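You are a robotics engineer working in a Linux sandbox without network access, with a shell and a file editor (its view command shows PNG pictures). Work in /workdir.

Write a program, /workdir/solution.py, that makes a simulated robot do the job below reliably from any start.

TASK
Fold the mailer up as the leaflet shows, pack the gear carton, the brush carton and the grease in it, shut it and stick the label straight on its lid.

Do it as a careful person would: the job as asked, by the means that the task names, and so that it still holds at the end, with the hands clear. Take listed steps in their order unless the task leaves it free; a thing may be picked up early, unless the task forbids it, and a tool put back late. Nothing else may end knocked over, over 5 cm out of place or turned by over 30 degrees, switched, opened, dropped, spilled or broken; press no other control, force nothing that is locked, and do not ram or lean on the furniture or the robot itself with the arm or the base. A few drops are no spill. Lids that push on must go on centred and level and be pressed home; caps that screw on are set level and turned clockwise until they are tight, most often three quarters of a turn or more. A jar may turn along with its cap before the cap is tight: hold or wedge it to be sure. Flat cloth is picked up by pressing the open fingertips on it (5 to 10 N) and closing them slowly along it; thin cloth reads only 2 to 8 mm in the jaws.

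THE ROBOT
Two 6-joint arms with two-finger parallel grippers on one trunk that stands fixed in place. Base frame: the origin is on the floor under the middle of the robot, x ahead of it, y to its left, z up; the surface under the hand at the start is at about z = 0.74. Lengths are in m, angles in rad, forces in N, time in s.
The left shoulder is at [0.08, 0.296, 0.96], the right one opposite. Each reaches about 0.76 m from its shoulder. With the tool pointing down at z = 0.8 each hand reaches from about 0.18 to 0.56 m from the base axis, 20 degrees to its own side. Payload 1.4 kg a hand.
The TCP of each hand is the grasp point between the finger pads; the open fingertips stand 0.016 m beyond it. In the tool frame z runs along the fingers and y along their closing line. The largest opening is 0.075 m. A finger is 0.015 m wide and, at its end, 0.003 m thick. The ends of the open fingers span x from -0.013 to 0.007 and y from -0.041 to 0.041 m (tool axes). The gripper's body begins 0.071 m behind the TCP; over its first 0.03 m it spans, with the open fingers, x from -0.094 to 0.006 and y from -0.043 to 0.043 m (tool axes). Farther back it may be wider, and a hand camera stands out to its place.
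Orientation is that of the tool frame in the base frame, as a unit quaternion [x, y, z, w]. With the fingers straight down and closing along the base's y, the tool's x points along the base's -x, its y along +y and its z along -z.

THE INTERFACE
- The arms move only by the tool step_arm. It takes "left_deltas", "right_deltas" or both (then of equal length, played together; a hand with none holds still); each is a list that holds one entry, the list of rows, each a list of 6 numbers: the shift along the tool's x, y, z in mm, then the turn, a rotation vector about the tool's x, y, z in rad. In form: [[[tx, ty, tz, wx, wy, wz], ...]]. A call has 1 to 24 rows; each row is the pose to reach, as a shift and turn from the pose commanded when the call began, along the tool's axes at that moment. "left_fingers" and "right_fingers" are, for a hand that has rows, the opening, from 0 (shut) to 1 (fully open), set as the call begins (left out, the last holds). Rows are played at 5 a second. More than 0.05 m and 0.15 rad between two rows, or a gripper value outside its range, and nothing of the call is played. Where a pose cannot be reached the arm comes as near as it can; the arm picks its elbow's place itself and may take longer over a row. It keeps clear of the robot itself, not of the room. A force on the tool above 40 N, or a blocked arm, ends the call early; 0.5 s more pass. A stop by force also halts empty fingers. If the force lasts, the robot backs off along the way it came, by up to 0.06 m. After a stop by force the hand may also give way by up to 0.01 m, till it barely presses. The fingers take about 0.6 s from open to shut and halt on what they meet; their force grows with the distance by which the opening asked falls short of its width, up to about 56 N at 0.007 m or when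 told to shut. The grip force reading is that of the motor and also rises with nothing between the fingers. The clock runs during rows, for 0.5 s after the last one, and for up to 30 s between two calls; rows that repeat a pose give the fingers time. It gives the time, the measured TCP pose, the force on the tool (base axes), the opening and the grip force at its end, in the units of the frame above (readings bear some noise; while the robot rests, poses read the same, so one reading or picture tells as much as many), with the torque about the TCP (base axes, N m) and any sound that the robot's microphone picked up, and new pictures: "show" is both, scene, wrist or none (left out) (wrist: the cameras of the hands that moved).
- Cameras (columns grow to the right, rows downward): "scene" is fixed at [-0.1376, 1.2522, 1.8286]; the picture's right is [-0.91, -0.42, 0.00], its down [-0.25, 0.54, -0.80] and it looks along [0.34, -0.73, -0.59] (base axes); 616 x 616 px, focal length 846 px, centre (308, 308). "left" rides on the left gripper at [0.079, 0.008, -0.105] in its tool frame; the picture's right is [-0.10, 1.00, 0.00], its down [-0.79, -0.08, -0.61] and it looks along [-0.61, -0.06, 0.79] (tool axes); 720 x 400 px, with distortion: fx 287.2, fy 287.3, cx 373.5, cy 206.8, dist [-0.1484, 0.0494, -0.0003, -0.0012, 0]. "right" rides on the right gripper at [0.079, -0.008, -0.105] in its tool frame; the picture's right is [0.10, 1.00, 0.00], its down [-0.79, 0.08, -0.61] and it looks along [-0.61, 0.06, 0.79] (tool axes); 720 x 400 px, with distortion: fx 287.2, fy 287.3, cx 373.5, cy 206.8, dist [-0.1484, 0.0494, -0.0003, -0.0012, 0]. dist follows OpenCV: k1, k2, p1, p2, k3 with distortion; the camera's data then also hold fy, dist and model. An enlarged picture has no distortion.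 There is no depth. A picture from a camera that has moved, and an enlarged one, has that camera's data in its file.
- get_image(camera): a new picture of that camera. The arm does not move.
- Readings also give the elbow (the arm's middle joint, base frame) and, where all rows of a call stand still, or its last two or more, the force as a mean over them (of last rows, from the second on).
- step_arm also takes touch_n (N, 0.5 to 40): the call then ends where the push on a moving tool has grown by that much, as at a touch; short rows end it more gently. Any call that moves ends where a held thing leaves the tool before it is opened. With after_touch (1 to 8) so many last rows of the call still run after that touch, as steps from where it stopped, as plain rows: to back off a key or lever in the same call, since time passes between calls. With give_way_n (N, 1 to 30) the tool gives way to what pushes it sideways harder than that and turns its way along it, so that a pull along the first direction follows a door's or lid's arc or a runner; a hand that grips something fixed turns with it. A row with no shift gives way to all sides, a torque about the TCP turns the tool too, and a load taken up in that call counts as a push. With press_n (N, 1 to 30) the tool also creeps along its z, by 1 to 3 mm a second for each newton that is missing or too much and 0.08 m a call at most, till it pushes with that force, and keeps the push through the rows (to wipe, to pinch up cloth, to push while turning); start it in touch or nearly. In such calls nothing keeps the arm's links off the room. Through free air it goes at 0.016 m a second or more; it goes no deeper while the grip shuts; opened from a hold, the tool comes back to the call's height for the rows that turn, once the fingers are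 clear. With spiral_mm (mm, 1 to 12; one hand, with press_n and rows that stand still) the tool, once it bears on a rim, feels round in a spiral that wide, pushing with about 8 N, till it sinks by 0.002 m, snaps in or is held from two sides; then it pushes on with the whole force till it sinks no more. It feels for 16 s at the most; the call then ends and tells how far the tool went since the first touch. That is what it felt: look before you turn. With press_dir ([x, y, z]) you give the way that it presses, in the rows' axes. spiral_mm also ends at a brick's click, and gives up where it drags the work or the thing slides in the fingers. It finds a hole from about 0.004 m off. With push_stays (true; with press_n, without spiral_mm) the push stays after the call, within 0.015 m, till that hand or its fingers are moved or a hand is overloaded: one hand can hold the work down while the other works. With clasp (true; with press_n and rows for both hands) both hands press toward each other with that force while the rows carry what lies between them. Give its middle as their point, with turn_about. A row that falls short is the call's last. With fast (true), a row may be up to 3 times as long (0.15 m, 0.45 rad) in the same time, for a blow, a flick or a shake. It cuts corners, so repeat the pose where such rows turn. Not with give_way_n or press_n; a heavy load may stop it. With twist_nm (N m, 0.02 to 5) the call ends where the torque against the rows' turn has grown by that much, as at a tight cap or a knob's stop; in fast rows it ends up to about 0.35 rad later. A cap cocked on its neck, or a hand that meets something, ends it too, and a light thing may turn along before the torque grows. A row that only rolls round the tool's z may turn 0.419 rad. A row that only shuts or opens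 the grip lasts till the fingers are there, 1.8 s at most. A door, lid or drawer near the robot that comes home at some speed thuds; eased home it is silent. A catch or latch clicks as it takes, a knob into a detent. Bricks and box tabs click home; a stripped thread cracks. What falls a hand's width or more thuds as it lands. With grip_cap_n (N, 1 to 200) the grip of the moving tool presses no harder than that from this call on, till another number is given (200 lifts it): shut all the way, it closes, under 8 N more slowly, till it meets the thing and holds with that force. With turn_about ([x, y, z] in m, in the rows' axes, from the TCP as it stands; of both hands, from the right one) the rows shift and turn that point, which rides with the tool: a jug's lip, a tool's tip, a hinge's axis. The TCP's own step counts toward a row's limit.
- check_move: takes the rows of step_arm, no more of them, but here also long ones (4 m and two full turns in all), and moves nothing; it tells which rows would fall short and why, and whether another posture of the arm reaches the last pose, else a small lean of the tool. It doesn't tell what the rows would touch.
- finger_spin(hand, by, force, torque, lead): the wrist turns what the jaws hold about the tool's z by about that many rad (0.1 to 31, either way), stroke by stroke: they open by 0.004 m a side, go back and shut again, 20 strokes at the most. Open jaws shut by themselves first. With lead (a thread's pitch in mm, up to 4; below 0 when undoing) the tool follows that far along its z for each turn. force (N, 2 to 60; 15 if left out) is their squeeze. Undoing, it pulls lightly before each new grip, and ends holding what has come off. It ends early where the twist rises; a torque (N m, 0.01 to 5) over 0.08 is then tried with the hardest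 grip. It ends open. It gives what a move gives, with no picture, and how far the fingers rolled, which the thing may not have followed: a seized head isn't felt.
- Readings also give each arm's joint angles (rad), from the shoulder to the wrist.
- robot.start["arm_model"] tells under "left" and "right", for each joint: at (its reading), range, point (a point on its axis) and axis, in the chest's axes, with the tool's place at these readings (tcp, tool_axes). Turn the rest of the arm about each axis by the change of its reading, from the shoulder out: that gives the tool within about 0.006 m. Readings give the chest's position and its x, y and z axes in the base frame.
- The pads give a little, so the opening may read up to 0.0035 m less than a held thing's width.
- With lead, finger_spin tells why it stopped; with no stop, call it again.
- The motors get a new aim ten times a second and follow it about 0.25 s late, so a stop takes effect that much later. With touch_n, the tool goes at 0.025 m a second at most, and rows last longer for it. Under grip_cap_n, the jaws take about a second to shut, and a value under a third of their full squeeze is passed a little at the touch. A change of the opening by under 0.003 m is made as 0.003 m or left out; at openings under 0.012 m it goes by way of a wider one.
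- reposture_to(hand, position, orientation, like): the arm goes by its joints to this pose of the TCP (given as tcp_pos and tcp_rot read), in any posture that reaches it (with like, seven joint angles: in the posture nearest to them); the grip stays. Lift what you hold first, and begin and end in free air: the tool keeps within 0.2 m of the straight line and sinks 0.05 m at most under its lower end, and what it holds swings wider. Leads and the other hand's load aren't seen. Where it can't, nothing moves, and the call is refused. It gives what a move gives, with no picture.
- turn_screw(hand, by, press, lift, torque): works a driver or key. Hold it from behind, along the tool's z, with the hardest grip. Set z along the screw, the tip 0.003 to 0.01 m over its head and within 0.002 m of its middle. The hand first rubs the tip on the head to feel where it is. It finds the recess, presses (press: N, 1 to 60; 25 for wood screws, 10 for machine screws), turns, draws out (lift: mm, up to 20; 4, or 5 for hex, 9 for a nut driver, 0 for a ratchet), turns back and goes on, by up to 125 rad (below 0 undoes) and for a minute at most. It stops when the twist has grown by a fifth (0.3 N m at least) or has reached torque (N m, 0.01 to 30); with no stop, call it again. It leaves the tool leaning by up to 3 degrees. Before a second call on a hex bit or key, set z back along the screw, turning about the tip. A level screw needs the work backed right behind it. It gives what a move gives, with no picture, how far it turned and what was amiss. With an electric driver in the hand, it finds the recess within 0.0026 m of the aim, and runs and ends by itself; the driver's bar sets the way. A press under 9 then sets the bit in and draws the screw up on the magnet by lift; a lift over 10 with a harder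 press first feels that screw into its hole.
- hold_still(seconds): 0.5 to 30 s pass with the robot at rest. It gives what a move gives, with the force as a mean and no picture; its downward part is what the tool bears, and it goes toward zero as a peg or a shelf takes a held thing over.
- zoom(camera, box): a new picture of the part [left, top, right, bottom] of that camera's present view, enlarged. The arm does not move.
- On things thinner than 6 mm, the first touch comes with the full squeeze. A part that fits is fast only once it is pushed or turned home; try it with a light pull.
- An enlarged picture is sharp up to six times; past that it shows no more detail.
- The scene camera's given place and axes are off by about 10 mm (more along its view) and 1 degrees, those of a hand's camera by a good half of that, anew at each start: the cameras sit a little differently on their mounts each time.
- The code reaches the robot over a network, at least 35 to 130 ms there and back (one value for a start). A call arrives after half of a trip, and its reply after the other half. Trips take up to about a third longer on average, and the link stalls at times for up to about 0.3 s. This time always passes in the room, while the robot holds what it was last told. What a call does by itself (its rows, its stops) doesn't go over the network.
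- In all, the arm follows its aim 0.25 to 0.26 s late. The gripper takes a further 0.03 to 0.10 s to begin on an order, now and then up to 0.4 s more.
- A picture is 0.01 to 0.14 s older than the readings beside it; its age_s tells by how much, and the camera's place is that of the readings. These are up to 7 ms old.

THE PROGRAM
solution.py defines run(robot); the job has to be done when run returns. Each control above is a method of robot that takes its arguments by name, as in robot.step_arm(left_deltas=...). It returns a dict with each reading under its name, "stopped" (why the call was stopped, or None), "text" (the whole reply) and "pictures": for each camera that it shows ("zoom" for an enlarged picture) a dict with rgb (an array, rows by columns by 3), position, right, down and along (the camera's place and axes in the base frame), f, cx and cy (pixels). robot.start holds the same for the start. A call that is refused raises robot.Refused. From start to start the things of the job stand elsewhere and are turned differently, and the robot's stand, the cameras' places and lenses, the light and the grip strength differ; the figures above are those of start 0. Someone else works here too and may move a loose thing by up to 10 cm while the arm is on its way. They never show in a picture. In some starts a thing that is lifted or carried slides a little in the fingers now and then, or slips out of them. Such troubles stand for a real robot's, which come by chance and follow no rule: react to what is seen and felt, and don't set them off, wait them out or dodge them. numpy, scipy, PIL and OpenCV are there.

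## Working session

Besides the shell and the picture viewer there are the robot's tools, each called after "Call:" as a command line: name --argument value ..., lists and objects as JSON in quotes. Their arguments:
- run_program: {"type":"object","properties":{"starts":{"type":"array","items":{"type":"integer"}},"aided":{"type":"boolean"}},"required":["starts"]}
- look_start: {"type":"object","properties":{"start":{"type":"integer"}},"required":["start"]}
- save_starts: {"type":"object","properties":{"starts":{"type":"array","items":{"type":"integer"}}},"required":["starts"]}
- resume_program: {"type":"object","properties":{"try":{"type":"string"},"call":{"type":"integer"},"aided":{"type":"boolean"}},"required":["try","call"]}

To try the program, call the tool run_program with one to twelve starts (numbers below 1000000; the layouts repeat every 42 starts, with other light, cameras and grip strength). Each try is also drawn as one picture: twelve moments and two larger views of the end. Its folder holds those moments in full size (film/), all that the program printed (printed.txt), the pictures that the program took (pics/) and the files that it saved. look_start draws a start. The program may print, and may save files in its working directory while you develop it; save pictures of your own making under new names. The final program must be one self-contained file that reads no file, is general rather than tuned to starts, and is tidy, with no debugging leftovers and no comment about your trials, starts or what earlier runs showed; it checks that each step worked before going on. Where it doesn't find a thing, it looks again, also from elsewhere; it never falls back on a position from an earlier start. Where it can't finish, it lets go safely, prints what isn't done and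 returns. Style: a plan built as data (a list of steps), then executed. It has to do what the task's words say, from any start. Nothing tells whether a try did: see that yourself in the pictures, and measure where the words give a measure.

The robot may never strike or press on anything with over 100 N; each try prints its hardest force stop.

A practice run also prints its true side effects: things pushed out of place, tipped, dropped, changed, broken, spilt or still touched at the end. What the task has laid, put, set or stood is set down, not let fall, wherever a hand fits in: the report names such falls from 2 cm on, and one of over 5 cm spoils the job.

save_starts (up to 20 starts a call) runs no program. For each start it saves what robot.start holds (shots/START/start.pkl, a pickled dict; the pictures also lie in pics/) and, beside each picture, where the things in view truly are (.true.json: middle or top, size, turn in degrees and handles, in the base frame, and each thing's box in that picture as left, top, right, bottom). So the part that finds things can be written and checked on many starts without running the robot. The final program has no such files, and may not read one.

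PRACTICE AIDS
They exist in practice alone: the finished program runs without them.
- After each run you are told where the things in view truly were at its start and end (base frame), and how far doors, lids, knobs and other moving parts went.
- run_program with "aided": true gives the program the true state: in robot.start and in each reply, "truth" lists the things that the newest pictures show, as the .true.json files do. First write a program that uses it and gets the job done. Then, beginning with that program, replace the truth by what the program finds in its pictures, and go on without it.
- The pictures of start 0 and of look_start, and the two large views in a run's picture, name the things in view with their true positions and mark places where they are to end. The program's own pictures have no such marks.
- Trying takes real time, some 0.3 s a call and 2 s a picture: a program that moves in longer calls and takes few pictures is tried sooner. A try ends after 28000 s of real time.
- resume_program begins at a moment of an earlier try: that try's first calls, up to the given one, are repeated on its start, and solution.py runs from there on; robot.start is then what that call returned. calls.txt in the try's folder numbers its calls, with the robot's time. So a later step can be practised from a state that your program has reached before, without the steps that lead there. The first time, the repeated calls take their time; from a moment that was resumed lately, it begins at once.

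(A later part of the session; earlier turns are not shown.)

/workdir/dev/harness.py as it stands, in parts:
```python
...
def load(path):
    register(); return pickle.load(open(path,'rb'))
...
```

```bash
cd /workdir; cat src/h_walls.py src/i_sides.py src/j_pack.py src/k_lid.py src/l_label.py
```

```text
def floor_hold(side):
    return hand_at(side, -30, 29, 3, (-90, 35, 0), CORNER)


def chain_hold(side):
    return hand_at(side, -190, 0, 3, (0, 15, 0), CORNER)


def front_moves(angles, side, peak):
    """The finger's flank pushes the wall's edge until the wall is steep, then the fingertips press it down."""
    name, now = WORKER[side], angles["front"]
    contact = ("front", (45, -104), (45, -113), {30: (90, 30, -22), 100: (90, 30, -5)})
    path = arc(angles, "front", side, contact, now, peak, 2.6, 3.0)
    first = shifted(path[0][0], side, 0, -8, -2)
    back = slack(arc(angles, "front", side, contact, peak - 6, spring_back(peak) - 15))
    return [Move({name: [raised(first, 70), raised(first, 8), first]}, fingers={name: 0.0}),
            Move({name: [path[0][0]] + path[:2]}, 0.005), Move({name: path[2:4]}, 0.006), Move({name: path[4:8]}, 0.006),
            Move({name: path[8:]}, 0.007, exact=True, dwell=3),
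            Move({name: back + [raised(back[-1], 50)]}, 0.015)]


def back_moves(angles, side, peak):
    """The finger lifts the tuck from its side, slides down the lid and presses the wall."""
    name, now = WORKER[side], angles["back"]
    stances = {27: (0, 10, 55), 90: (30, 10, 30), 150: (50, 0, 20)}
    tuck = ("tuck", (55, 242), (77, 242), stances)
    wall = ("back", (50, 102), (50, 102), stances)
    first = arc(angles, "back", side, tuck, now - 7, now - 7)[0][0]
    away = shifted(first, side, 45, 0, 10)
    rise = arc({**angles, "lid": 6}, "back", side, tuck, now, 92, 0.8)
    over = [arc({**angles, "lid": 3}, "back", side, ("lid", (50, y), (82, 222), stances), angle, angle, force)[0]
            for y, angle, force in ((185, 112, 1.0), (170, 124, 1.1), (145, 130, 1.4), (120, 133, 2.0))]
    over += arc(angles, "back", side, wall, 135, 135, 3.0) + arc(angles, "back", side, wall, peak, peak, 14)
    back = slack(arc(angles, "back", side, wall, peak - 6, 125))
    back += slack(arc(angles, "back", side, ("lid", (50, 185), (82, 222), stances), 112, spring_back(peak) - 15))
    return [Move({name: [raised(away, 60), away, first]}, fingers={name: 0.0}),
            Move({name: rise}, 0.018), Move({name: over[:-1]}, 0.014), Move({name: over[-1]}, 0.014, dwell=3),
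            Move({name: back + [shifted(back[-1], side, 60, 0, 20)]}, 0.02)]


def wall_grip(side):
    return hand_at(side, -52, -HALF_DEPTH, 37, (-90, 30, 0))


def take_wall_moves(angles, side):
    """Pinch the front wall near the holder's end of it, and stand the box firmly on the bench."""
    name, grip = HOLDER[side], wall_grip(side)
    over = shifted(grip, side, 0, -50 * np.cos(angles["front"] * DEG), 0)
    return [Move({name: [raised(over, 80), raised(over, 30)]}, fingers={name: 0.032}, grip_cap_n=200),
            Move({name: over}, 0.01),
            Move({name: [blend(over, grip, 0.5), grip]}, 0.002, fingers={name: 0.0}, rest=4),
            Move({name: (grip, press(8))}, 0.005)]


def leave_wall_moves(side):
    name, grip = HOLDER[side], wall_grip(side)
    return [Move({name: grip}), Move({name: grip}, fingers={name: 0.028}, rest=2),
            Move({name: [raised(grip, 30), raised(grip, 80)]}, 0.02)]


def ear_moves(angles, side, end, peak):
    """Push an ear round from its outer face, far enough for it to spring back to square."""
    name, ear = WORKER[side], f"{WORKER[side]} {end} ear"
    sign = 1 if end == "back" else -1
    stances = {0: (0, 30, 40), 70: (0, 32, 30), 120: (0, 45, 30)} if end == "back" else {0: (100, 45, 0)}
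    contact = (ear, (133, 78 * sign), (133, 92 * sign), stances)
    path = arc(angles, ear, side, contact, angles[ear], peak, 1.0)
    back = slack(arc(angles, ear, side, contact, peak - 8, spring_back(peak) - 25))
    first = shifted(path[0][0], side, 0, 9 * sign, 0)
    if end == "back":
        way_in = [shifted(first, side, 60, -25, 70), shifted(first, side, 45, 0, 25), shifted(first, side, 25, 0, 3)]
    else:
        way_in = [raised(first, 70)]
    return [Move({name: way_in + [first]}, 0.02, fingers={name: 0.0}),
            Move({name: path}, 0.008, exact=True, dwell=2),
            Move({name: back + [shifted(back[-1], side, 20, -15 * sign, 55)]}, 0.012)]


def square_back_moves(angles, side):
    """Folding the ears leaves the back wall leaning; a push on the lid's wing stands it up again."""
    name = WORKER[side]
    contact = (name + " wing", (115, 178), (130, 178), {0: (10, 25, 48)})
    path = arc({**angles, "lid": 6, name + " wing": 6}, "back", side, contact, angles["back"], 93, 0.8)
    first = slack(arc(angles, "back", side, contact, angles["back"] - 8, angles["back"] - 8))[0]
    last = slack(arc(angles, "back", side, contact, 76, 76))[0]
    return [Move({name: [shifted(first, side, 60, -50, 30), shifted(first, side, 45, 0, 15), first]}, fingers={name: 0.0}),
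            Move({name: path}, 0.014, exact=True),
            Move({name: [last, shifted(last, side, 50, 0, 15)]}, 0.012)]


def side_contact(side):
    return WORKER[side] + " inner", (190, -10), (212, -10), {15: (0, 25, 40), 50: (0, 30, 42), 90: (0, 38, 22)}


def raise_side_moves(angles, side):
    """The holder tips the box back so that a finger gets under the side flap's end and swings it upright."""
    worker, holder, grip = WORKER[side], HOLDER[side], wall_grip(side)
    give = 0 if angles[holder + " inner"] > 45 else 12
    tipped = [tilted(HALF_DEPTH, -24 * share) @ hinge(np.array([0, -HALF_DEPTH * MM, 0]), [1, 0, 0], give * share * DEG) @ grip
              for share in (0, 0.5, 1)]
    path = arc(angles, worker + " outer", side, side_contact(side), 14, 97, 0.9, 0.4)
    back = slack(arc(angles, worker + " outer", side, side_contact(side), 85, 35))
    under = hand_at(side, 198, -26, 7, (0, 25, 42))
    away = shifted(under, side, 36, 0, 0)
    return [Move({worker: [raised(away, 100), raised(away, 50)]}, fingers={worker: 0.0}),
            Move({holder: tipped}, 0.006),
            Move({worker: [away, under]}, 0.01),
            Move({holder: [tipped[2], tipped[1], raised(grip, 2)], worker: [under, raised(under, 5), path[0]]}, 0.005),
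            Move({holder: (grip, press(8))}),
            Move({worker: path}, 0.014, dwell=2),
            Move({worker: back + [shifted(back[-1], side, 15, 0, 60)]}, 0.025)]


def astride(side, width):
    return hand_at(side, 96.5 - width / 2, -6, 20, (0, 38, 0), (3, 0))


def roll_side_moves(angles, side):
    """One finger rolls the inner wall over and down, the other comes down behind the outer wall; then they shut."""
    name, wide = WORKER[side], 52

    def rolling(roll, width=wide, reach=191):
        top = min(0.7 * roll, 88)
        frame = panel_frames({name + " outer": 91, name + " top": top, name + " inner": roll - top})[name + " inner"]
        x, _, z = apply(frame, np.array([side * reach, 0, -1.4]) * MM) / MM + [0, 0, 1.4]
        pad = side * x + np.interp(roll, (60, 110), (2.5, 0))
        tip = hand_at(side, pad, -6, z, (0, 38, np.interp(roll, (0, 70), (22, 0))), (3, width / 2))
        return tip, np.interp(roll, (0, 40), (1, 2.2)) * frame[:3, 2] if roll < 125 else press(2.5)

    flat = {**angles, name + " top": 0, name + " inner": 0}
    rise = [(tip @ pose([0, -side * wide / 2 * MM, 0]), push)
            for tip, push in arc(flat, name + " outer", side, side_contact(side), angles[name + " outer"] - 7, 91, 0.8)]
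    first = rise[0][0]
    return [Move({name: [shifted(first, side, 45, 0, 45), shifted(first, side, 25, 0, 15), first]},
                 fingers={name: wide * MM}, grip_cap_n=200),
            Move({name: rise}, 0.014),
            Move({name: [rolling(roll) for roll in range(10, 51, 10)]}, 0.007),
            Move({name: [rolling(roll) for roll in range(60, 101, 10)]}, 0.007),
            Move({name: rolling(120, 48, 195)}, 0.005, fingers={name: 0.048}),
            Move({name: rolling(138, 42, 200)}, 0.005, fingers={name: 0.042}),
            Move({name: rolling(152, 36, 206)}, 0.005, fingers={name: 0.036}),
            Move({name: (astride(side, 27), press(1))}, 0.003, fingers={name: 0.027}),
            Move({name: (astride(side, 19), press(1))}, 0.003, fingers={name: 0.019})]


def seat_moves(side):
    """Squeeze the rolled wall, bear down on it and ease the grip: the tabs pass over their slots and drop in."""
    name, grip = WORKER[side], astride(side, 12)
    return [Move({name: astride(side, 14)}, 0.003, fingers={name: 0.014}),
            Move({name: (grip, press(2))}, fingers={name: 0.0}, grip_cap_n=20, rest=4),
            Move({name: (grip, press(12))}),
            Move({name: (grip, press(6))}, 0.003, fingers={name: 0.012}, grip_cap_n=200, rest=3),
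            Move({name: grip}, dwell=1)]


def leave_side_moves(side):
    name, grip = WORKER[side], astride(side, 12)
    return [Move({name: grip}, fingers={name: 0.028}, rest=2), Move({name: [raised(grip, 50), raised(grip, 95)]}, 0.02)]


# ---------------------------------------------------------------- packing

def item_grasp(item, facing, pitch):
    """Fingertip pose round a thing whose frame lies in the middle of its underside, x along its length."""
    return item @ pose([0, 0, 6 * MM], tool_axes(facing, pitch, facing))


def pick_moves(name, grasp, width):
    return [Move({name: [raised(grasp, 90), raised(grasp, 35)]}, fingers={name: min(width + 0.026, 0.075)}, grip_cap_n=200),
            Move({name: grasp}, 0.008),
            Move({name: grasp}, fingers={name: 0.0}, grip_cap_n=15, rest=6),
            Move({name: [raised(grasp, 15), raised(grasp, 100)]}, 0.02, carrying=True)]


def put_moves(name, grasp, width):
    return [Move({name: [raised(grasp, 95), raised(grasp, 15)]}, 0.02, carrying=True),
            Move({name: (grasp, press(1))}, 0.004, carrying=True),
            Move({name: grasp}, fingers={name: width + 0.008}, grip_cap_n=200, rest=2),
            Move({name: [raised(grasp, 25), raised(grasp, 95)]}, 0.015)]


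# ---------------------------------------------------------------- wings, tuck flap and lid

def tuck_grip(side, bend=0.0):
    """The holder's pinch on the tuck flap of the upright lid, bent forward by so many degrees."""
    bent = panel_frames({"back": 90, "lid": -bend / 8, "tuck": bend})["tuck"]
    return bent @ inverse(panel_frames({"back": 90})["tuck"]) @ hand_at(side, -35, HALF_DEPTH, 190, (-90, 35, 0))


def take_tuck_moves(angles, side):
    name, grip = HOLDER[side], tuck_grip(side)
    over = panel_frames(angles)["tuck"] @ inverse(panel_frames({"back": 90})["tuck"]) @ grip
    over[:3, :3] = grip[:3, :3]
    return [Move({name: [shifted(over, side, -50, 0, 35), shifted(over, side, -25, 0, 15)]}, fingers={name: 0.05}, grip_cap_n=200),
            Move({name: over}, 0.012),
            Move({name: [blend(over, grip, 0.5), grip]}, 0.004, fingers={name: 0.0}, rest=4),
            Move({name: (grip, press(4))}, 0.005)]


def leave_tuck_moves(side, bend=0.0):
    name, grip = HOLDER[side], tuck_grip(side, bend)
    return [Move({name: grip}, 0.012), Move({name: grip}, fingers={name: 0.03}, rest=2),
            Move({name: [grip @ pose([0, 0, -0.06]), shifted(grip, side, -90, -40, 30)]}, 0.02)]


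def wing_moves(angles, side, peak):
    """Push a wing round from behind, far enough for it to spring back to about square."""
    name, wing = WORKER[side], WORKER[side] + " wing"
    contact = (wing, (121, 181), (130, 181), {0: (90, 45, 0), 90: (75, 45, -12), 150: (55, 50, -15)})
    path = arc(angles, wing, side, contact, angles[wing], peak, 1.8)
    back = slack(arc(angles, wing, side, contact, peak - 8, spring_back(peak) - 25))
    first = shifted(path[0][0], side, 0, 10, 0)
    return [Move({name: [shifted(first, side, 60, -30, 20), shifted(first, side, 45, 0, 10), first]}, 0.02, fingers={name: 0.0}),
            Move({name: path}, 0.008, exact=True, dwell=2),
            Move({name: back + [shifted(back[-1], side, 50, -20, 20)]}, 0.012)]


def bend_tuck_moves(side, peak):
    name = HOLDER[side]
    return [Move({name: [(tuck_grip(side, bend), press(3)) for bend in np.linspace(0, peak, 9)]}, 0.012, dwell=2),
            Move({name: [tuck_grip(side, bend) for bend in np.linspace(peak, spring_back(peak), 5)]}, 0.012)]


def on_tuck(angles, side, lid, tuck, force=0.0, reach=255):
    """The worker's fingertips on the tuck flap's face; the push has a part toward the crease, to hold the lid up."""
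    frame = panel_frames({**angles, "lid": lid, "tuck": tuck})["tuck"]
    tip = behind(frame, "tuck", side, (0, reach), (0, 275), (75, 50, -15))
    return tip, force * (frame[:3, 2] - frame[:3, 1] * max(0.0, np.cos(tuck * DEG)))


def lower_lid_moves(angles, side):
    """Swing the lid down far enough for it to spring back to half open."""
    name, now = WORKER[side], angles["tuck"]
    first = on_tuck(angles, side, angles["lid"] - 4, now)[0]
    down = [on_tuck(angles, side, lid, now + lid / 6, 0.3 + lid / 110) for lid in np.linspace(angles["lid"], 76, 9)]
    up = [on_tuck(angles, side, lid, now)[0] for lid in (66, 55, 42, 34)]
    return [Move({name: [shifted(first, side, 110, 0, 25), shifted(first, side, 30, 0, 20), first]}, 0.02, fingers={name: 0.0}),
            Move({name: down}, 0.014, dwell=1), Move({name: up + [shifted(up[-1], side, 20, -45, 0)]}, 0.014)]


def backstop(side):
    return hand_at(side, 0, HALF_DEPTH + 7, 30, (-90, 30, 0), (0, -21))


def back_box_moves(side):
    name, stop = HOLDER[side], backstop(side)
    return [Move({name: [shifted(stop, side, -150, 15, 90), shifted(stop, side, -40, 15, 30), shifted(stop, side, 0, 8, 0)]},
                 0.02, fingers={name: 0.042}), Move({name: stop}, 0.004)]


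def braced(side, path):
    """The worker's path, with the holder pushing back from behind the box."""
    path = waypoints(path)
    return {WORKER[side]: path, HOLDER[side]: [(backstop(side), np.array([0, -push[1], 0])) for _, push in path]}


def curl_tuck_moves(angles, side, peak):
    """The finger's flank pushes the tuck flap's edge toward the lid's hinge, which bends the flap under."""
    def on_edge(lid, tuck, force=0.0):
        edge = apply(panel_frames({**angles, "lid": lid, "tuck": tuck})["tuck"], [0, 0.2755, 0])
        tip = hand_at(side, -14, edge[1] / MM - 7, edge[2] / MM - 14, (90, 40, -6))
        return tip, force * unit(np.array([0, HALF_DEPTH, WALL]) * MM - edge)

    lid, now = angles["lid"], angles["tuck"]
    path = [on_edge(*stage) for stage in np.linspace((lid, now, 0.8), (42, peak, 2.8), 9)]
    back = [on_edge(*stage)[0] for stage in np.linspace((42, peak), (42, spring_back(peak) - 10), 4)]
    first = shifted(path[0][0], side, 0, -12, 0)
    return [Move({WORKER[side]: [raised(first, 40), first]}, 0.015),
            Move(braced(side, path[:5]), 0.005), Move(braced(side, path[5:]), 0.005, dwell=1),
            Move(braced(side, back + [shifted(back[-1], side, 0, -15, 0), shifted(back[-1], side, 0, -15, 45)]), 0.01)]


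def tuck_in_moves(angles, side):
    """A finger on the tuck flap's face leads it in behind the front wall."""
    lid, now = angles["lid"], angles["tuck"]
    first = on_tuck(angles, side, lid - 5, now)[0]
    curl = [on_tuck(angles, side, *stage) for stage in np.linspace((lid, now, 0.5), (54, 115, 3.6), 7)]
    enter = [on_tuck(angles, side, *stage) for stage in ((60, 115, 3.6), (66, 113, 3.6), (71, 108, 3.4))]
    last = enter[-1][0]
    return [Move({WORKER[side]: [shifted(first, side, 0, -10, 20), first]}, 0.012),
            Move(braced(side, curl[:4]), 0.005), Move(braced(side, curl[4:]), 0.005),
            Move(braced(side, enter[:1]), 0.005), Move(braced(side, enter[1:]), 0.005),
            Move(braced(side, [last, shifted(last, side, 0, -18, 3)]), 0.005)]


def leave_back_moves(side):
    stop = backstop(side)
    return [Move({HOLDER[side]: [shifted(stop, side, 0, 12, 10), shifted(stop, side, -150, 15, 90)]}, 0.02)]


def press_lid_moves(angles, side):
    name = WORKER[side]
    contact = ("lid", (0, 208), (0, 208), {0: (60, 35, -10)})
    path = arc({**angles, "tuck": 95}, "lid", side, contact, angles["lid"] - 6, 90, 2.0)
    return [Move({name: [shifted(path[0][0], side, 0, -45, 15), raised(path[0][0], 15)]}, 0.02),
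            Move({name: path}, 0.005), Move({name: (path[-1][0], press(5))}, 0.005, dwell=2),
            Move({name: [path[-1][0], raised(path[-1][0], 40)]}, 0.008)]


# ---------------------------------------------------------------- the label
# Label frame: origin in the middle of the end that stands out over the feeder, y along the label, z up.

LABEL_WIDTH, LABEL_LENGTH = 0.056, 0.080


def label_pinch(side, reach, rise, slope):
    """Fingertip pose in the label frame: so far in from the end and so high (mm), pointing down the slope."""
    return pose(np.array([0, reach, rise]) * MM, hand_axes(side, 90, 0, slope - 90))


def take_label_moves(side):
    name, pinch = WORKER[side], label_pinch(side, 15, 2, 40)
    away = shifted(pinch, side, 0, -30, 0)
    return [Move({name: [raised(away, 50), away]}, fingers={name: 0.024}, grip_cap_n=200),
            Move({name: pinch}, 0.005),
            Move({name: pinch}, fingers={name: 0.0}, rest=5),
            Move({name: shifted(pinch, side, 0, 0, 15)}, 0.003),
            Move({name: shifted(pinch, side, 0, 10, 40)}, 0.004),
            Move({name: shifted(pinch, side, 0, 10, 85)}, 0.005)]


LABEL_PLACE = pose(np.array([20.7, -40, 55.6]) * MM, turn([2.2 * DEG, 0, 0]))


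def lay_label_moves(side, free=70.0, slope=45):
    """Set the label's far end down, lower the rest about it and draw the lower finger out from under it."""
    name = WORKER[side]

    def holding(angle):
        return LABEL_PLACE @ label_pinch(side, 80 - free * np.cos(angle * DEG) + (slope - angle) / 40,
                                         free * np.sin(angle * DEG), slope)

    touch, low = holding(slope + 2), holding(5)
    opened = low @ pose([0, -side * 0.005, 0])
    return [Move({name: [raised(touch, 40), raised(touch, 10)]}, 0.02, carrying=True),
            Move({name: [holding(angle) for angle in np.linspace(slope + 2, 5, 7)]}, 0.003, carrying=True),
            Move({name: opened}, fingers={name: 0.01}, rest=2),
            Move({name: shifted(opened, side, 0, -12, -1)}, 0.002),
            Move({name: shifted(opened, side, 0, -30, 0)}, 0.003),
            Move({name: shifted(opened, side, 0, -35, 50)}, 0.02)]


def smooth_label_moves(side):
    """Dab the label down from its far end to its near end."""
    name, moves = WORKER[side], []
    for y in (72, 56, 40, 24, 7):
        tip = LABEL_PLACE @ hand_at(side, 0, y, 1.4, (0, 15, 0), CORNER)
        moves += [Move({name: raised(tip, 10)}, 0.02, fingers={name: 0.028}),
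                  Move({name: [tip, (tip, press(4))]}, 0.005), Move({name: [tip, raised(tip, 10)]}, 0.01, rest=0)]
    return moves
```

```bash
cd /workdir; for f in dev/build.sh dev/job.py dev/harness.py dev/truth.py dev/e_tilt.py dev/e1.py dev/dry.py dev/lib.py dev/tops.py dev/last.sh dev/l.sh; do echo "#### $f"; cat $f; done
```

```text
#### dev/build.sh
#!/bin/bash
cd /workdir; mkdir -p dev/cache; for f in runs/*/cache_*.pkl; do [ -f $f ] && mv $f dev/cache/${f##*cache_}; done
cat src/*.py dev/truth.py dev/harness.py dev/job.py $1 > solution.py; python3 -m py_compile solution.py
#### dev/job.py
import re

class Job:
    def __init__(s,robot):
        s.spy,s.rig,s.survey=begin(robot); s.box=s.survey.blank(); s.angles={n:0.0 for n in CREASES}
        s.gauge=s.box@inverse(true_box(s.spy.truth)); s.grip=None; s.held={}
    def tbox(s):
        th=s.spy.now
        if 'mailer' not in th: return None
        keep={n:t for n,t in th.items() if n=='mailer' or NAMES.get(n) in('front','back','left outer','right outer')}
        if len(keep)<3: 
            T=flat_pose(*th['mailer']['centre'][:2],th['mailer']['yaw']*DEG,0.7414)
        else: T=true_box(keep)
        T=s.gauge@T; T[2,3]=BENCH+CARD/2; return T
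    def look(s,*a):
        if 'DRY' in globals(): return
        s.rig.look('scene')
        T=s.tbox()
        if T is not None: s.box=T
        for n,t in s.spy.truth.items():
            if n in NAMES: s.angles[NAMES[n]]=t['now']
    def rep(s,tag,*hands):
        out=[tag]
        if 'DRY' in globals(): return say(tag,DRY.report())
        for h in hands:
            a=s.rig.arms[h]; out+=[h[0].upper(),(apply(inverse(s.box),a.tip[:3,3])*1e3+[0,0,1.4]).round().astype(int),'m',(s.box[:3,:3].T@(a.aim-a.tip)[:3,3]*1e3).round().astype(int),'F',(s.box[:3,:3].T@a.force).round(1),'w',round(a.width*1e3,1),round(s.rig.reply[h+'_gripper_force'])]
        out+=['raw',[round(np.linalg.norm(s.rig.reply[h+'_force'])) for h in HANDS]]
        T=s.tbox()
        if T is not None:
            D=inverse(s.box)@T; m=s.spy.now['mailer']; out+=['| box',np.r_[D[:2,3]*1e3,heading(D)/DEG].round().astype(int),round(m['centre'][2]*1e3-741),m.get('tilt')]
        say(re.sub(r'\[ +','[',re.sub(' +',' ',' '.join(map(str,out)))),s.spy.angles())
    def sync(s):
        if 'DRY' in globals(): return
        for n,t in s.spy.truth.items():
            if n in NAMES: s.angles[NAMES[n]]=t['now']
    def shot(s,size=0.4,z=0.05): scene_zoom(s.rig,s.survey,apply(s.box,[0,0,z]),size)
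    def ck(s,tag):
        s.sync()
        r=s.rig.robot; rp=s.rig.reply; s.rig.robot=None; s.rig.reply=None; n=s.spy.n; s.n=n; s.view0=s.__dict__.get('view0') 
        register(); pickle.dump(s,open(f'ck_{tag}.pkl','wb')); s.rig.robot=r; s.rig.reply=rp; say(f'## ck {tag} call {n} t {s.spy.t}')
def start(robot,ck=None):
    global JOB
    JOB=start_(robot,ck); return JOB
def start_(robot,ck):
    if getattr(robot,'fake',0)==2 or robot.start['t']>0:
        job=load(ck); job.spy=Spy(robot,job.n); job.rig.robot=job.spy; job.rig.reply=robot.start
        if getattr(robot,'fake',0)==2: robot.adopt(job.rig)
        else:
            for h,a in job.rig.arms.items(): assert np.abs(a.read[:3,3]-robot.start[h+'_tcp_pos']).max()<0.002,'wrong call'
            for l in open(os.path.dirname(ck)+'/calls.txt'):
                if abs(float(l.split()[1])-robot.start['t'])<0.06 and (int(l.split()[0])<=job.n or job.spy.n<int(l.split()[0])-4): job.spy.n=int(l.split()[0])
        return job
    job=Job(robot); job.survey.sv=View(robot.start['pictures']['scene']); return job
def boxpose(x,y,yaw): return flat_pose(x,y,(yaw-90)*DEG,BENCH+CARD/2)
def carry(job,A,W,rise=6):
    job.rig.move({A:[raised(job.box@job.grip,rise),raised(W@job.grip,rise),W@job.grip]},0.012); job.box=W; job.rep('moved',A)
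def peek(job,*cams):
    for c in cams: job.rig.look(c); job.sync(); job.rep('seen '+c)
#### dev/harness.py


import sys,types,hashlib
def register():
    for nm in ('<run_path>','__main__','builtins_sol'):
        if nm=='__main__' and __name__=='__main__': continue
        m=types.ModuleType(nm); m.__dict__.update(globals()); sys.modules[nm]=m
class Spy:
    def __init__(s,robot,n=0):
        s._r=robot; s.n=n; s.start=robot.start; s.Refused=robot.Refused; s.truth={}; s.log=[]; s.seen(robot.start)
    def seen(s,r):
        s.now={t['name']:t for t in r.get('truth',[])}; s.truth.update(s.now); s.t=r.get('t',getattr(s,'t',0))
    def __getattr__(s,name):
        def call(**kw):
            r=getattr(s._r,name)(**kw); s.n+=1; s.seen(r)
            s.log.append((s.n,name,{k:v for k,v in r.items() if k not in('pictures','text','truth')},{k:v for k,v in s.now.items()}))
            if r.get('stopped'): say('   !!',s.n,r['stopped'][:60])
            for line in r['text'].split('\n'):
                if 'sound' in line or 'heard' in line or 'click' in line or 'thud' in line or 'reach' in line: say('   >>',s.n,line[:150])
            return r
        return call
    def __reduce__(s): return (type(None),())
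    def angles(s,*names):
        a={NAMES[k]:t['now'] for k,t in s.now.items() if k in NAMES}
        return ' '.join(f"{''.join(w[0] for w in k.split()) if ' ' in k else k}={v:.0f}" for k,v in a.items() if (k in names if names else abs(v)>1.5))
def say(*a):
    with open('log.txt','a') as f: print(*a,file=f)
def save(tag,spy,state):
    register(); pickle.dump(state,open(f'ck_{spy.n}.pkl','wb')); say(f'## ck {tag} call {spy.n} t {spy.t}')
def load(path):
    register(); return pickle.load(open(path,'rb'))
def begin(robot):
    """calibrated rig, cached per start"""
    spy=Spy(robot); rig=Rig(spy)
    key='/workdir/dev/cache/'+hashlib.md5(np.array(robot.start['pictures']['scene']['position']).tobytes()).hexdigest()[:8]+'.pkl'
    if os.path.exists(key):
        survey=load(key)
        for h in HANDS: rig.arms[h].mount=survey.arms[h].mount; rig.arms[h].set_errors(survey.arms[h].errors); rig.arms[h].resync()
        survey.arms=rig.arms; park(rig)
    else:
        survey=first_survey(rig); park(rig); sight_blank(rig,survey,'scene'); survey.solve()
        if getattr(robot,'fake',0)==1: return spy,rig,survey
        for h in HANDS: calibrate(rig,survey,h,12); park(rig,[h])
        register(); pickle.dump(survey,open('cache_'+os.path.basename(key),'wb'))
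    return spy,rig,survey
def scene_zoom(rig,survey,centre,size):
    v=View(rig.robot.start['pictures']['scene']) if not hasattr(survey,'sv') else survey.sv
    uv=v.project(np.array([centre]),survey.scene)[0]; h=v.f[0]*size/2/np.linalg.norm(survey.scene[:3,3]-centre)
    h=max(h,52); uv=np.clip(uv,h,616-h)
    return rig.zoom('scene',[uv[0]-h,uv[1]-h,uv[0]+h,uv[1]+h])
def axes(facing,pitch=0,roll=0):
    """pitch: tips towards facing; roll: tips towards the left of facing"""
    return turn(UP*facing*DEG)@np.diag([-1.,1,-1])@turn([-roll*DEG,0,0])@turn([0,-pitch*DEG,0])
class Lab:
    def __init__(s,robot):
        s.spy,s.rig,s.survey=begin(robot); s.B=s.survey.blank(); s.L,s.R=s.rig.arms['left'],s.rig.arms['right']
    def at(s,x,y,z,facing,pitch=0,roll=0,off=0,ox=0):
        return s.B@pose(np.array([x,y,z])*MM-[0,0,CARD/2],axes(facing+90,pitch,roll))@pose([-ox*MM,-off*MM,0])
    def F(s,*f): return s.B[:3,:3]@np.array(f,float)
    def loc(s,a,off=0,ox=0): return apply(inverse(s.B),apply(a.tip,[ox*MM,off*MM,0]))*1e3+[0,0,1.4]
    def rep(s,tag,a,off=0,ox=0): say(tag,s.loc(a,off,ox).round(1),'w',round(a.width*1e3,1),'F',(s.B[:3,:3].T@a.force).round(1),s.spy.angles(),'| box',s.drift())
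    def drift(s):
        if 'mailer' not in s.spy.now: return None
        T=inverse(s.B)@true_box(s.spy.now); return np.r_[T[:2,3]*1e3,heading(T)/DEG].round(1)
    def relook(s,cam):
        s.survey.new_place(s.B); ok=sight_blank(s.rig,s.survey,cam); s.survey.solve(); s.B=s.survey.blank(); say('relook',ok,s.drift())
#### dev/truth.py

import json,pickle,os
np.set_printoptions(precision=2,suppress=True,linewidth=200)
def true_things(s):
    th={}
    for c in ['scene','left','right']:
        for t in json.load(open(f'/workdir/shots/{s%42}/pics/000_{c}.true.json'))['things']: th[t['name']]=t
    return th
NAMES={'mailer front wall':'front','mailer back wall':'back','mailer lid':'lid','mailer tuck flap':'tuck'}
for s_ in('left','right'):
    for a_,b_ in(('front ear',)*2,('back ear',)*2,('outer wall','outer'),('wall top','top'),('inner wall','inner'),('lid wing','wing')): NAMES[f'mailer {s_} {a_}']=f'{s_} {b_}'
PIV={'front':(0,-56.5),'back':(0,56.5),'lid':(0,114.5),'tuck':(0,224.2)}
for g_,s_ in((1,'right'),(-1,'left')):
    for n_,p_ in {'front ear':(90,-86.2),'back ear':(90,86.15),'outer':(93.2,0),'top':(151.3,0),'inner':(158.1,0),'wing':(82.2,167.7)}.items(): PIV[s_+' '+n_]=(g_*p_[0],p_[1])
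def true_box(th):
    A=[(0,0)];B=[th['mailer']['centre'][:2]]
    for n,t in th.items():
        if n in NAMES: A.append(PIV[NAMES[n]]);B.append(t['pivot'][:2])
    A=np.array(A)*MM;B=np.array(B); a=A-A.mean(0);b=B-B.mean(0)
    yaw=np.arctan2((a[:,0]*b[:,1]-a[:,1]*b[:,0]).sum(),(a*b).sum())
    T=flat_pose(0,0,yaw,0.7414); T[:2,3]=B.mean(0)-T[:2,:2]@A.mean(0); return T
def draw_rim(view,frame,S=2):
    im=cv2.resize(view.rgb[...,::-1],None,fx=S,fy=S,interpolation=cv2.INTER_CUBIC)
    for p in view.project(RIM_POINTS,frame):
        if np.isfinite(p).all() and abs(p).max()<3000: cv2.circle(im,tuple(np.round(((p+.5)*S-.5)*16).astype(int)),12,(255,0,255),-1,cv2.LINE_AA,4)
    return im
#### dev/e_tilt.py

def boxpose(x,y,yaw): return flat_pose(x,y,(yaw-90)*DEG,BENCH+CARD/2)
def carry(job,A,W,rise=6):
    job.rig.move({A:[raised(job.box@job.grip,rise),raised(W@job.grip,rise),W@job.grip]},0.012); job.box=W; job.rep('moved',A)
def tilt(job,A,y,top,dwell=2):
    P=lambda a:(raised(tilted(y,a)@job.grip,1),press(min(2,abs(a)/8)))
    sg=np.sign(top); last=0
    for a in (20*sg,40*sg,top):
        go(job,{A:[P(b) for b in np.linspace(last,a,4)[1:]]},0.012); last=a; job.rep(f'tilt {a}',A)
    job.rig.wait(dwell); job.shot()
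    go(job,{A:[raised(tilted(y,b)@job.grip,1) for b in np.linspace(top,0,8)[1:]]},0.015); job.rep('level',A); job.sync()
def run(robot):
    job=start(robot); rig=job.rig; A='left'
    grip_bridge(job,A,1,86)
    carry(job,A,boxpose(0.40,-0.02,45)); job.ck('moved')
    tilt(job,A,56.5,-62); tilt(job,A,-56.5,58)
    go(job,{A:job.grip},fingers={A:0.05},grip_cap_n=200,rest=2); go(job,{A:raised(job.grip,70)}); job.look(); job.rep('free'); job.ck('tilted'); job.shot()
#### dev/e1.py

def lab(job):
    t=job.spy.now.get('label'); return t and ((apply(inverse(job.box),t['centre'])*1e3).round(1),round(t['yaw']-heading(job.box)/DEG,1),t.get('tilt'),t['foot_top_z'])
def run(robot):
    job=start(robot,'/workdir/runs/057_start25/ck_label.pkl'); rig=job.rig; s=1; W='right'
    job.angles.update(lid=91,tuck=88)
    for k,mv in enumerate(lay_label_moves(s)):
        play(job,[mv]); 
        if k in(1,3,5): job.shot(0.25,0.06)
        if k in(1,2,4): rig.look(W)
        say(lab(job))
    job.ck('laid')
    play(job,smooth_label_moves(s)); park(rig); job.shot(0.25,0.06); say(lab(job))
#### dev/dry.py
"""kinematic dry run: python3 dev/dry.py START | python3 dev/dry.py START CKFILE"""
import os,sys; os.environ['OMP_NUM_THREADS']='1'; os.environ['OPENBLAS_NUM_THREADS']='1'
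os.makedirs('/tmp/dry',exist_ok=True); os.chdir('/tmp/dry')
if os.path.exists('log.txt'): os.remove('log.txt')
import runpy,pickle,numpy as np
G=runpy.run_path('/workdir/solution.py'); G=G['run'].__globals__
from scipy.spatial.transform import Rotation
exec(open('/workdir/dev/coll.py').read(),G); CX,CZ=pickle.load(open('/workdir/dev/coll3.pkl','rb'))
def box_gaps(job,h,tip,width):
    pts=G['apply'](tip,np.vstack([G['finger_points'](width)[::3],G['apply'](G['inverse'](G['TIP']),G['HC'][-129:])])); out={'bench':pts[G['apply'](G['inverse'](tip),pts)[:,2]<-0.025,2].min()-0.74}
    for n,t in THINGS.items():
        p=G['apply'](G['inverse'](G['flat_pose'](*t['centre'][:2],t['yaw']*np.pi/180,t['centre'][2])),pts); out[n]=np.linalg.norm((np.abs(p)-np.array(t['size'])/2).clip(0),axis=1).min()-0.005
    for n,F in G['panel_frames'](job.angles).items():
        p=G['apply'](G['inverse'](job.box@F),pts)*1e3; o=np.array(G['PANELS'][n][3],np.float32)
        p=p[(np.abs(p[:,2])<15)&(p[:,:2]>o.min(0)-15).all(1)&(p[:,:2]<o.max(0)+15).all(1)]
        if len(p): out[n]=min(np.hypot(max(0,-G['cv2'].pointPolygonTest(o,(float(a),float(b)),True)),c) for a,b,c in p)/1e3-0.0014
    return out
THINGS={n:t for n,t in G['true_things'](int(sys.argv[1])).items() if n in('label feeder','gear carton','brush carton','grease')}
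class Fake:
    fake=1
    class Refused(Exception): pass
    def __init__(s,n):
        s.start=pickle.load(open(f'/workdir/shots/{n}/start.pkl','rb')); s.start['truth']=list(G['true_things'](n).values())
        s.r={k:v for k,v in s.start.items() if k!='pictures'}; s.r['text']=''; s.r['pictures']={}
        s.arms={h:G['Arm'](h,s.start) for h in G['HANDS']}; s.T={h:a.read for h,a in s.arms.items()}; s.q={h:a.q for h,a in s.arms.items()}; s.calls=0; s.pics=0
        if len(sys.argv)>2:
            s.fake=2
    def adopt(s,rig):
        for h,a in rig.arms.items(): s.T[h]=a.command; s.q[h]=a.q_command; s.put(h)
    mins={}; aims={'left':[],'right':[]}
    def low(s,k,v): s.mins[k]=min(s.mins.get(k,9),v)
    def report(s):
        t=' '.join(f"{k}={v*1e3-(15 if ':' in k else 0):.0f}" for k,v in s.mins.items() if v<0.025); s.mins={}; return t
    def put(s,h):
        s.r[h+'_tcp_pos']=s.T[h][:3,3].tolist(); s.r[h+'_tcp_rot']=Rotation.from_matrix(s.T[h][:3,:3]).as_quat().tolist(); s.r[h+'_joint angles']=np.insert(s.q[h],2,0).tolist()
    def step_arm(s,**k):
        s.calls+=1; Q={h:[] for h in s.T}
        for h in s.T:
            if h+'_deltas' in k:
                rows=np.array(k[h+'_deltas'][0]); assert len(rows)<=24; T0=s.T[h]
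                for d in rows:
                    T=T0@G['nudge'](d*[1e-3,1e-3,1e-3,1,1,1]); e=G['twist'](G['inverse'](s.T[h])@T)
                    assert np.linalg.norm(e[:3])<0.05 and np.linalg.norm(e[3:])<0.15,e
                    s.T[h]=T; s.q[h],m=s.arms[h].chain.solve(T,s.q[h]); Q[h].append(s.q[h]); s.low('joint '+h[0],m/10)
                s.put(h)
                if h+'_fingers' in k: s.r[h+'_gripper_width']=k[h+'_fingers']*0.075 if 'grip_cap_n' not in k else {35:0.034,200:k[h+'_fingers']*0.075}.get(k['grip_cap_n'],0.002)
        s.r['t']+=len(rows)*0.2+0.5
        for i in range(len(rows)):
            c={h:G['cloud'](s.arms[h].chain,Q[h][i] if Q[h] else s.q[h],CX) for h in s.T}; s.low('arms',G['arm_gap'](*c.values()))
            for h in s.T: s.low('body '+h[0],G['body_gap'](c[h],CZ))
        job=G.get('JOB')
        if job:
            for h in s.T:
                a=job.rig.arms[h]
                for q in s.aims[h]:
                    for n,g in box_gaps(job,h,a.tip_at(q),s.r[h+'_gripper_width']).items(): s.low(h[0].upper()+':'+n,g+0.015)
                s.aims[h]=[]
                if Q[h]: s.T0,s.q0=s.T[h],s.q[h]; s.q[h]=a.q_aim+a.lead*0; s.T[h]=a.chain.forward(s.q[h])[0]; s.put(h); s.T[h],s.q[h]=s.T0,s.q0
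        return dict(s.r)
    def hold_still(s,**k): return dict(s.r)
    def get_image(s,camera): s.pics+=1; return dict(text='',pictures={camera:s.start['pictures'][camera]},truth=s.start['truth'])
    def zoom(s,camera,box): s.pics+=1; return dict(text='',pictures={'zoom':s.start['pictures'][camera]},truth=s.start['truth'])
_order=G['Arm'].order
def order(a,q,push): Fake.aims[a.name].append(q); return _order(a,q,push)
G['Arm'].order=order
f=Fake(int(sys.argv[1])); G['DRY']=f
try: G['run'](f)
finally: print(open('log.txt').read())
print('dry ok: calls',f.calls,'pics',f.pics,'t',round(f.r['t']))
#### dev/lib.py
import os; os.environ['OMP_NUM_THREADS']='1'; os.environ['OPENBLAS_NUM_THREADS']='1'
import json,pickle,glob,sys
sys.path.insert(0,'/workdir/dev')
from mont import mont
for f in sorted(glob.glob('/workdir/src/*.py')): exec(compile(open(f).read(),f,'exec'))
exec(open('/workdir/dev/truth.py').read())
#### dev/tops.py
exec(open('/workdir/dev/lib.py').read())
def load_start(n): return pickle.load(open(f'/workdir/shots/{n}/start.pkl','rb'))
def scene_fix(n):
    st=load_start(n); v=View(st['pictures']['scene']); th=true_things(n); B=true_box(th)
    f=lock_on_blank(v,v.frame,B)
    return st,v,th,B,(B@f[0] if f else v.frame)
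if __name__=='__main__':
  ims=[]
  for n in map(int,sys.argv[1:]):
    st,v,th,B,fr=scene_fix(n); cell=0.004
    rgb,seen=top_view(v,fr,BENCH,(0.05,-0.62),(310,215),cell)
    im=np.ascontiguousarray((rgb*seen[...,None]).astype(np.uint8)[::-1,:,::-1])
    for x in (0.2,0.4,0.6,0.8): cv2.line(im,(int((x-.05)/cell),0),(int((x-.05)/cell),309),(0,255,255) if x==0.6 else (90,90,90),1)
    cv2.line(im,(0,309-155),(214,309-155),(90,90,90),1); cv2.putText(im,str(n),(3,14),0,0.5,(0,255,255),1)
    ims.append(im)
  while len(ims)%7: ims.append(0*ims[0])
  cv2.imwrite('/workdir/v/m1.png',np.vstack([np.hstack(ims[i:i+7]) for i in range(0,len(ims),7)]))
#### dev/last.sh
#!/bin/bash
# show log of newest run (or given number) and montage its pictures
cd /workdir; d=$(ls -d runs/${1:-*}* | tail -1); echo $d; cat $d/log.txt | tail -${2:-80}; tail -5 $d/printed.txt
rm -f v/m1.png; f=$(ls $d/pics/*.png | grep -v 000_ | tail -${3:-6}); [ -n "$f" ] && python3 dev/mont.py v/m1.png 2 ${4:-0.8} $f
#### dev/l.sh
#!/bin/bash
cd /workdir; d=$(ls -d runs/* | tail -1); tail -${1:-30} $d/log.txt | sed -E 's/ (rfe|lfe|lbe|rbe)=(8[5-9]|9[0-3])//g; s/ (lo|ro|front|back)=(89|90)//g; s/ (lt|rt)=8[0-3]//g; s/ (li|ri)=9[6-9]//g; s/raw \[[0-9, ]*\] //' | cut -c1-200
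```

```bash
cd /workdir; ls shots | tr '\n' ' '; ls shots/25 shots/25/pics; cat shots/25/pics/000_scene.true.json | python3 -c "
import json,sys
d=json.load(sys.stdin)
print(json.dumps(d)[:3500])"; ls runs | tail -40 | tr '\n' ' '; nproc; free -g
```

```text
0 1 10 11 12 126 13 14 15 16 17 18 19 2 20 21 22 23 24 25 26 27 28 29 3 30 31 32 33 34 35 36 37 38 39 4 40 41 42 43 44 45 5 6 7 8 84 9 shots/25:
pics
start.pkl

shots/25/pics:
000_left.json
000_left.png
000_left.true.json
000_right.json
000_right.png
000_right.true.json
000_scene.json
000_scene.png
000_scene.true.json
{"time_s": 0.0, "things": [{"name": "mailer", "centre": [0.378, 0.029, 0.741], "size": [0.186, 0.113, 0.003], "yaw": -98.0, "tilt": 0, "foot_top_z": [0.74, 0.743], "box": [197, 324, 327, 466]}, {"name": "gear carton", "centre": [0.332, 0.429, 0.75], "size": [0.056, 0.04, 0.02], "yaw": 99.0, "tilt": 0, "foot_top_z": [0.74, 0.76], "box": [82, 193, 125, 234]}, {"name": "mailer inside", "top": [0.382, 0.028, 0.743], "size": [0.142, 0.086], "yaw": -98.0}, {"name": "brush carton", "centre": [0.478, 0.304, 0.749], "size": [0.05, 0.034, 0.018], "yaw": 145.0, "tilt": 0, "foot_top_z": [0.74, 0.758], "box": [206, 214, 241, 239]}, {"name": "grease", "centre": [0.57, 0.261, 0.75], "size": [0.042, 0.042, 0.02], "yaw": 3.0, "tilt": 0, "foot_top_z": [0.74, 0.76], "box": [274, 206, 301, 233]}, {"name": "label", "centre": [0.486, -0.283, 0.815], "size": [0.056, 0.08, 0.0], "yaw": -114.0, "tilt": 0, "foot_top_z": [0.815, 0.816], "box": [437, 491, 518, 548]}, {"name": "label feeder", "centre": [0.525, -0.3, 0.777], "size": [0.12, 0.118, 0.075], "yaw": -114.0, "tilt": 0, "foot_top_z": [0.74, 0.815], "box": [448, 460, 577, 577]}, {"name": "mailer right inner wall", "centre": [0.351, -0.156, 0.741], "handles": [[0.348, -0.176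, 0.741]], "moves": "turns", "axis": [-0.99, 0.14, 0.0], "pivot": [0.356, -0.127, 0.741], "now": 0.0, "shut_open": [90.0, 0.0], "box": [269, 475, 364, 549]}, {"name": "mailer right wall top", "centre": [0.356, -0.124, 0.741], "moves": "turns", "axis": [-0.99, 0.14, 0.0], "pivot": [0.356, -0.121, 0.741], "now": 0.0, "shut_open": [90.0, 0.0], "box": [267, 471, 346, 510]}, {"name": "mailer right outer wall", "centre": [0.361, -0.092, 0.741], "moves": "turns", "axis": [-0.99, 0.14, 0.0], "pivot": [0.365, -0.063, 0.741], "now": -0.0, "shut_open": [90.0, 0.0], "box": [248, 432, 347, 506]}, {"name": "mailer right front ear", "centre": [0.278, -0.072, 0.741], "handles": [[0.28, -0.092, 0.741]], "moves": "turns", "axis": [-0.99, 0.14, 0.0], "pivot": [0.28, -0.047, 0.741], "now": -0.0, "shut_open": [90.0, 0.0], "box": [206, 464, 259, 512]}, {"name": "mailer right back ear", "centre": [0.445, -0.097, 0.741], "handles": [[0.438, -0.116, 0.741]], "moves": "turns", "axis": [-0.99, 0.14, 0.0], "pivot": [0.451, -0.072, 0.741], "now": 0.0, "shut_open": [90.0, 0.0], "box": [328, 414, 371, 462]}, {"name": "mailer left inner wall", "centre": [0.405, 0.214, 0.741], "handles": [[0.408, 0.234, 0.741]], "moves": "turns", "axis": [0.99, -0.14, 0.0], "pivot": [0.401, 0.185, 0.741], "now": 0.0, "shut_open": [90.0, 0.0], "box": [173, 265, 252, 316]}, {"name": "mailer right lid wing", "centre": [0.532, -0.098, 0.741], "handles": [[0.541, -0.119, 0.741]], "moves": "turns", "axis": [-0.99, 0.14, 0.0], "pivot": [0.533, -0.076, 0.741], "now": 0.0, "shut_open": [90.0, 0.0], "box": [364, 381, 434, 426]}]}
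020_start10 020_start41 021_start25 022_start25 023_start25 024_start25 025_start25 026_start25 027_start25 028_start25 029_start25 030_start25 031_start25 032_start25 033_start25 034_start25 035_start25 036_start25 037_start25 038_start25 039_start25 040_start25 041_start25 042_start25 043_start25 044_start25 045_start25 046_start25 047_start25 048_start25 049_start25 050_start25 051_start25 052_start25 053_start25 054_start25 055_start25 056_start25 057_start25 058_start25 2
               total        used        free      shared  buff/cache   available
Mem:               3           0           3           0           0           3
Swap:              0           0           0
```

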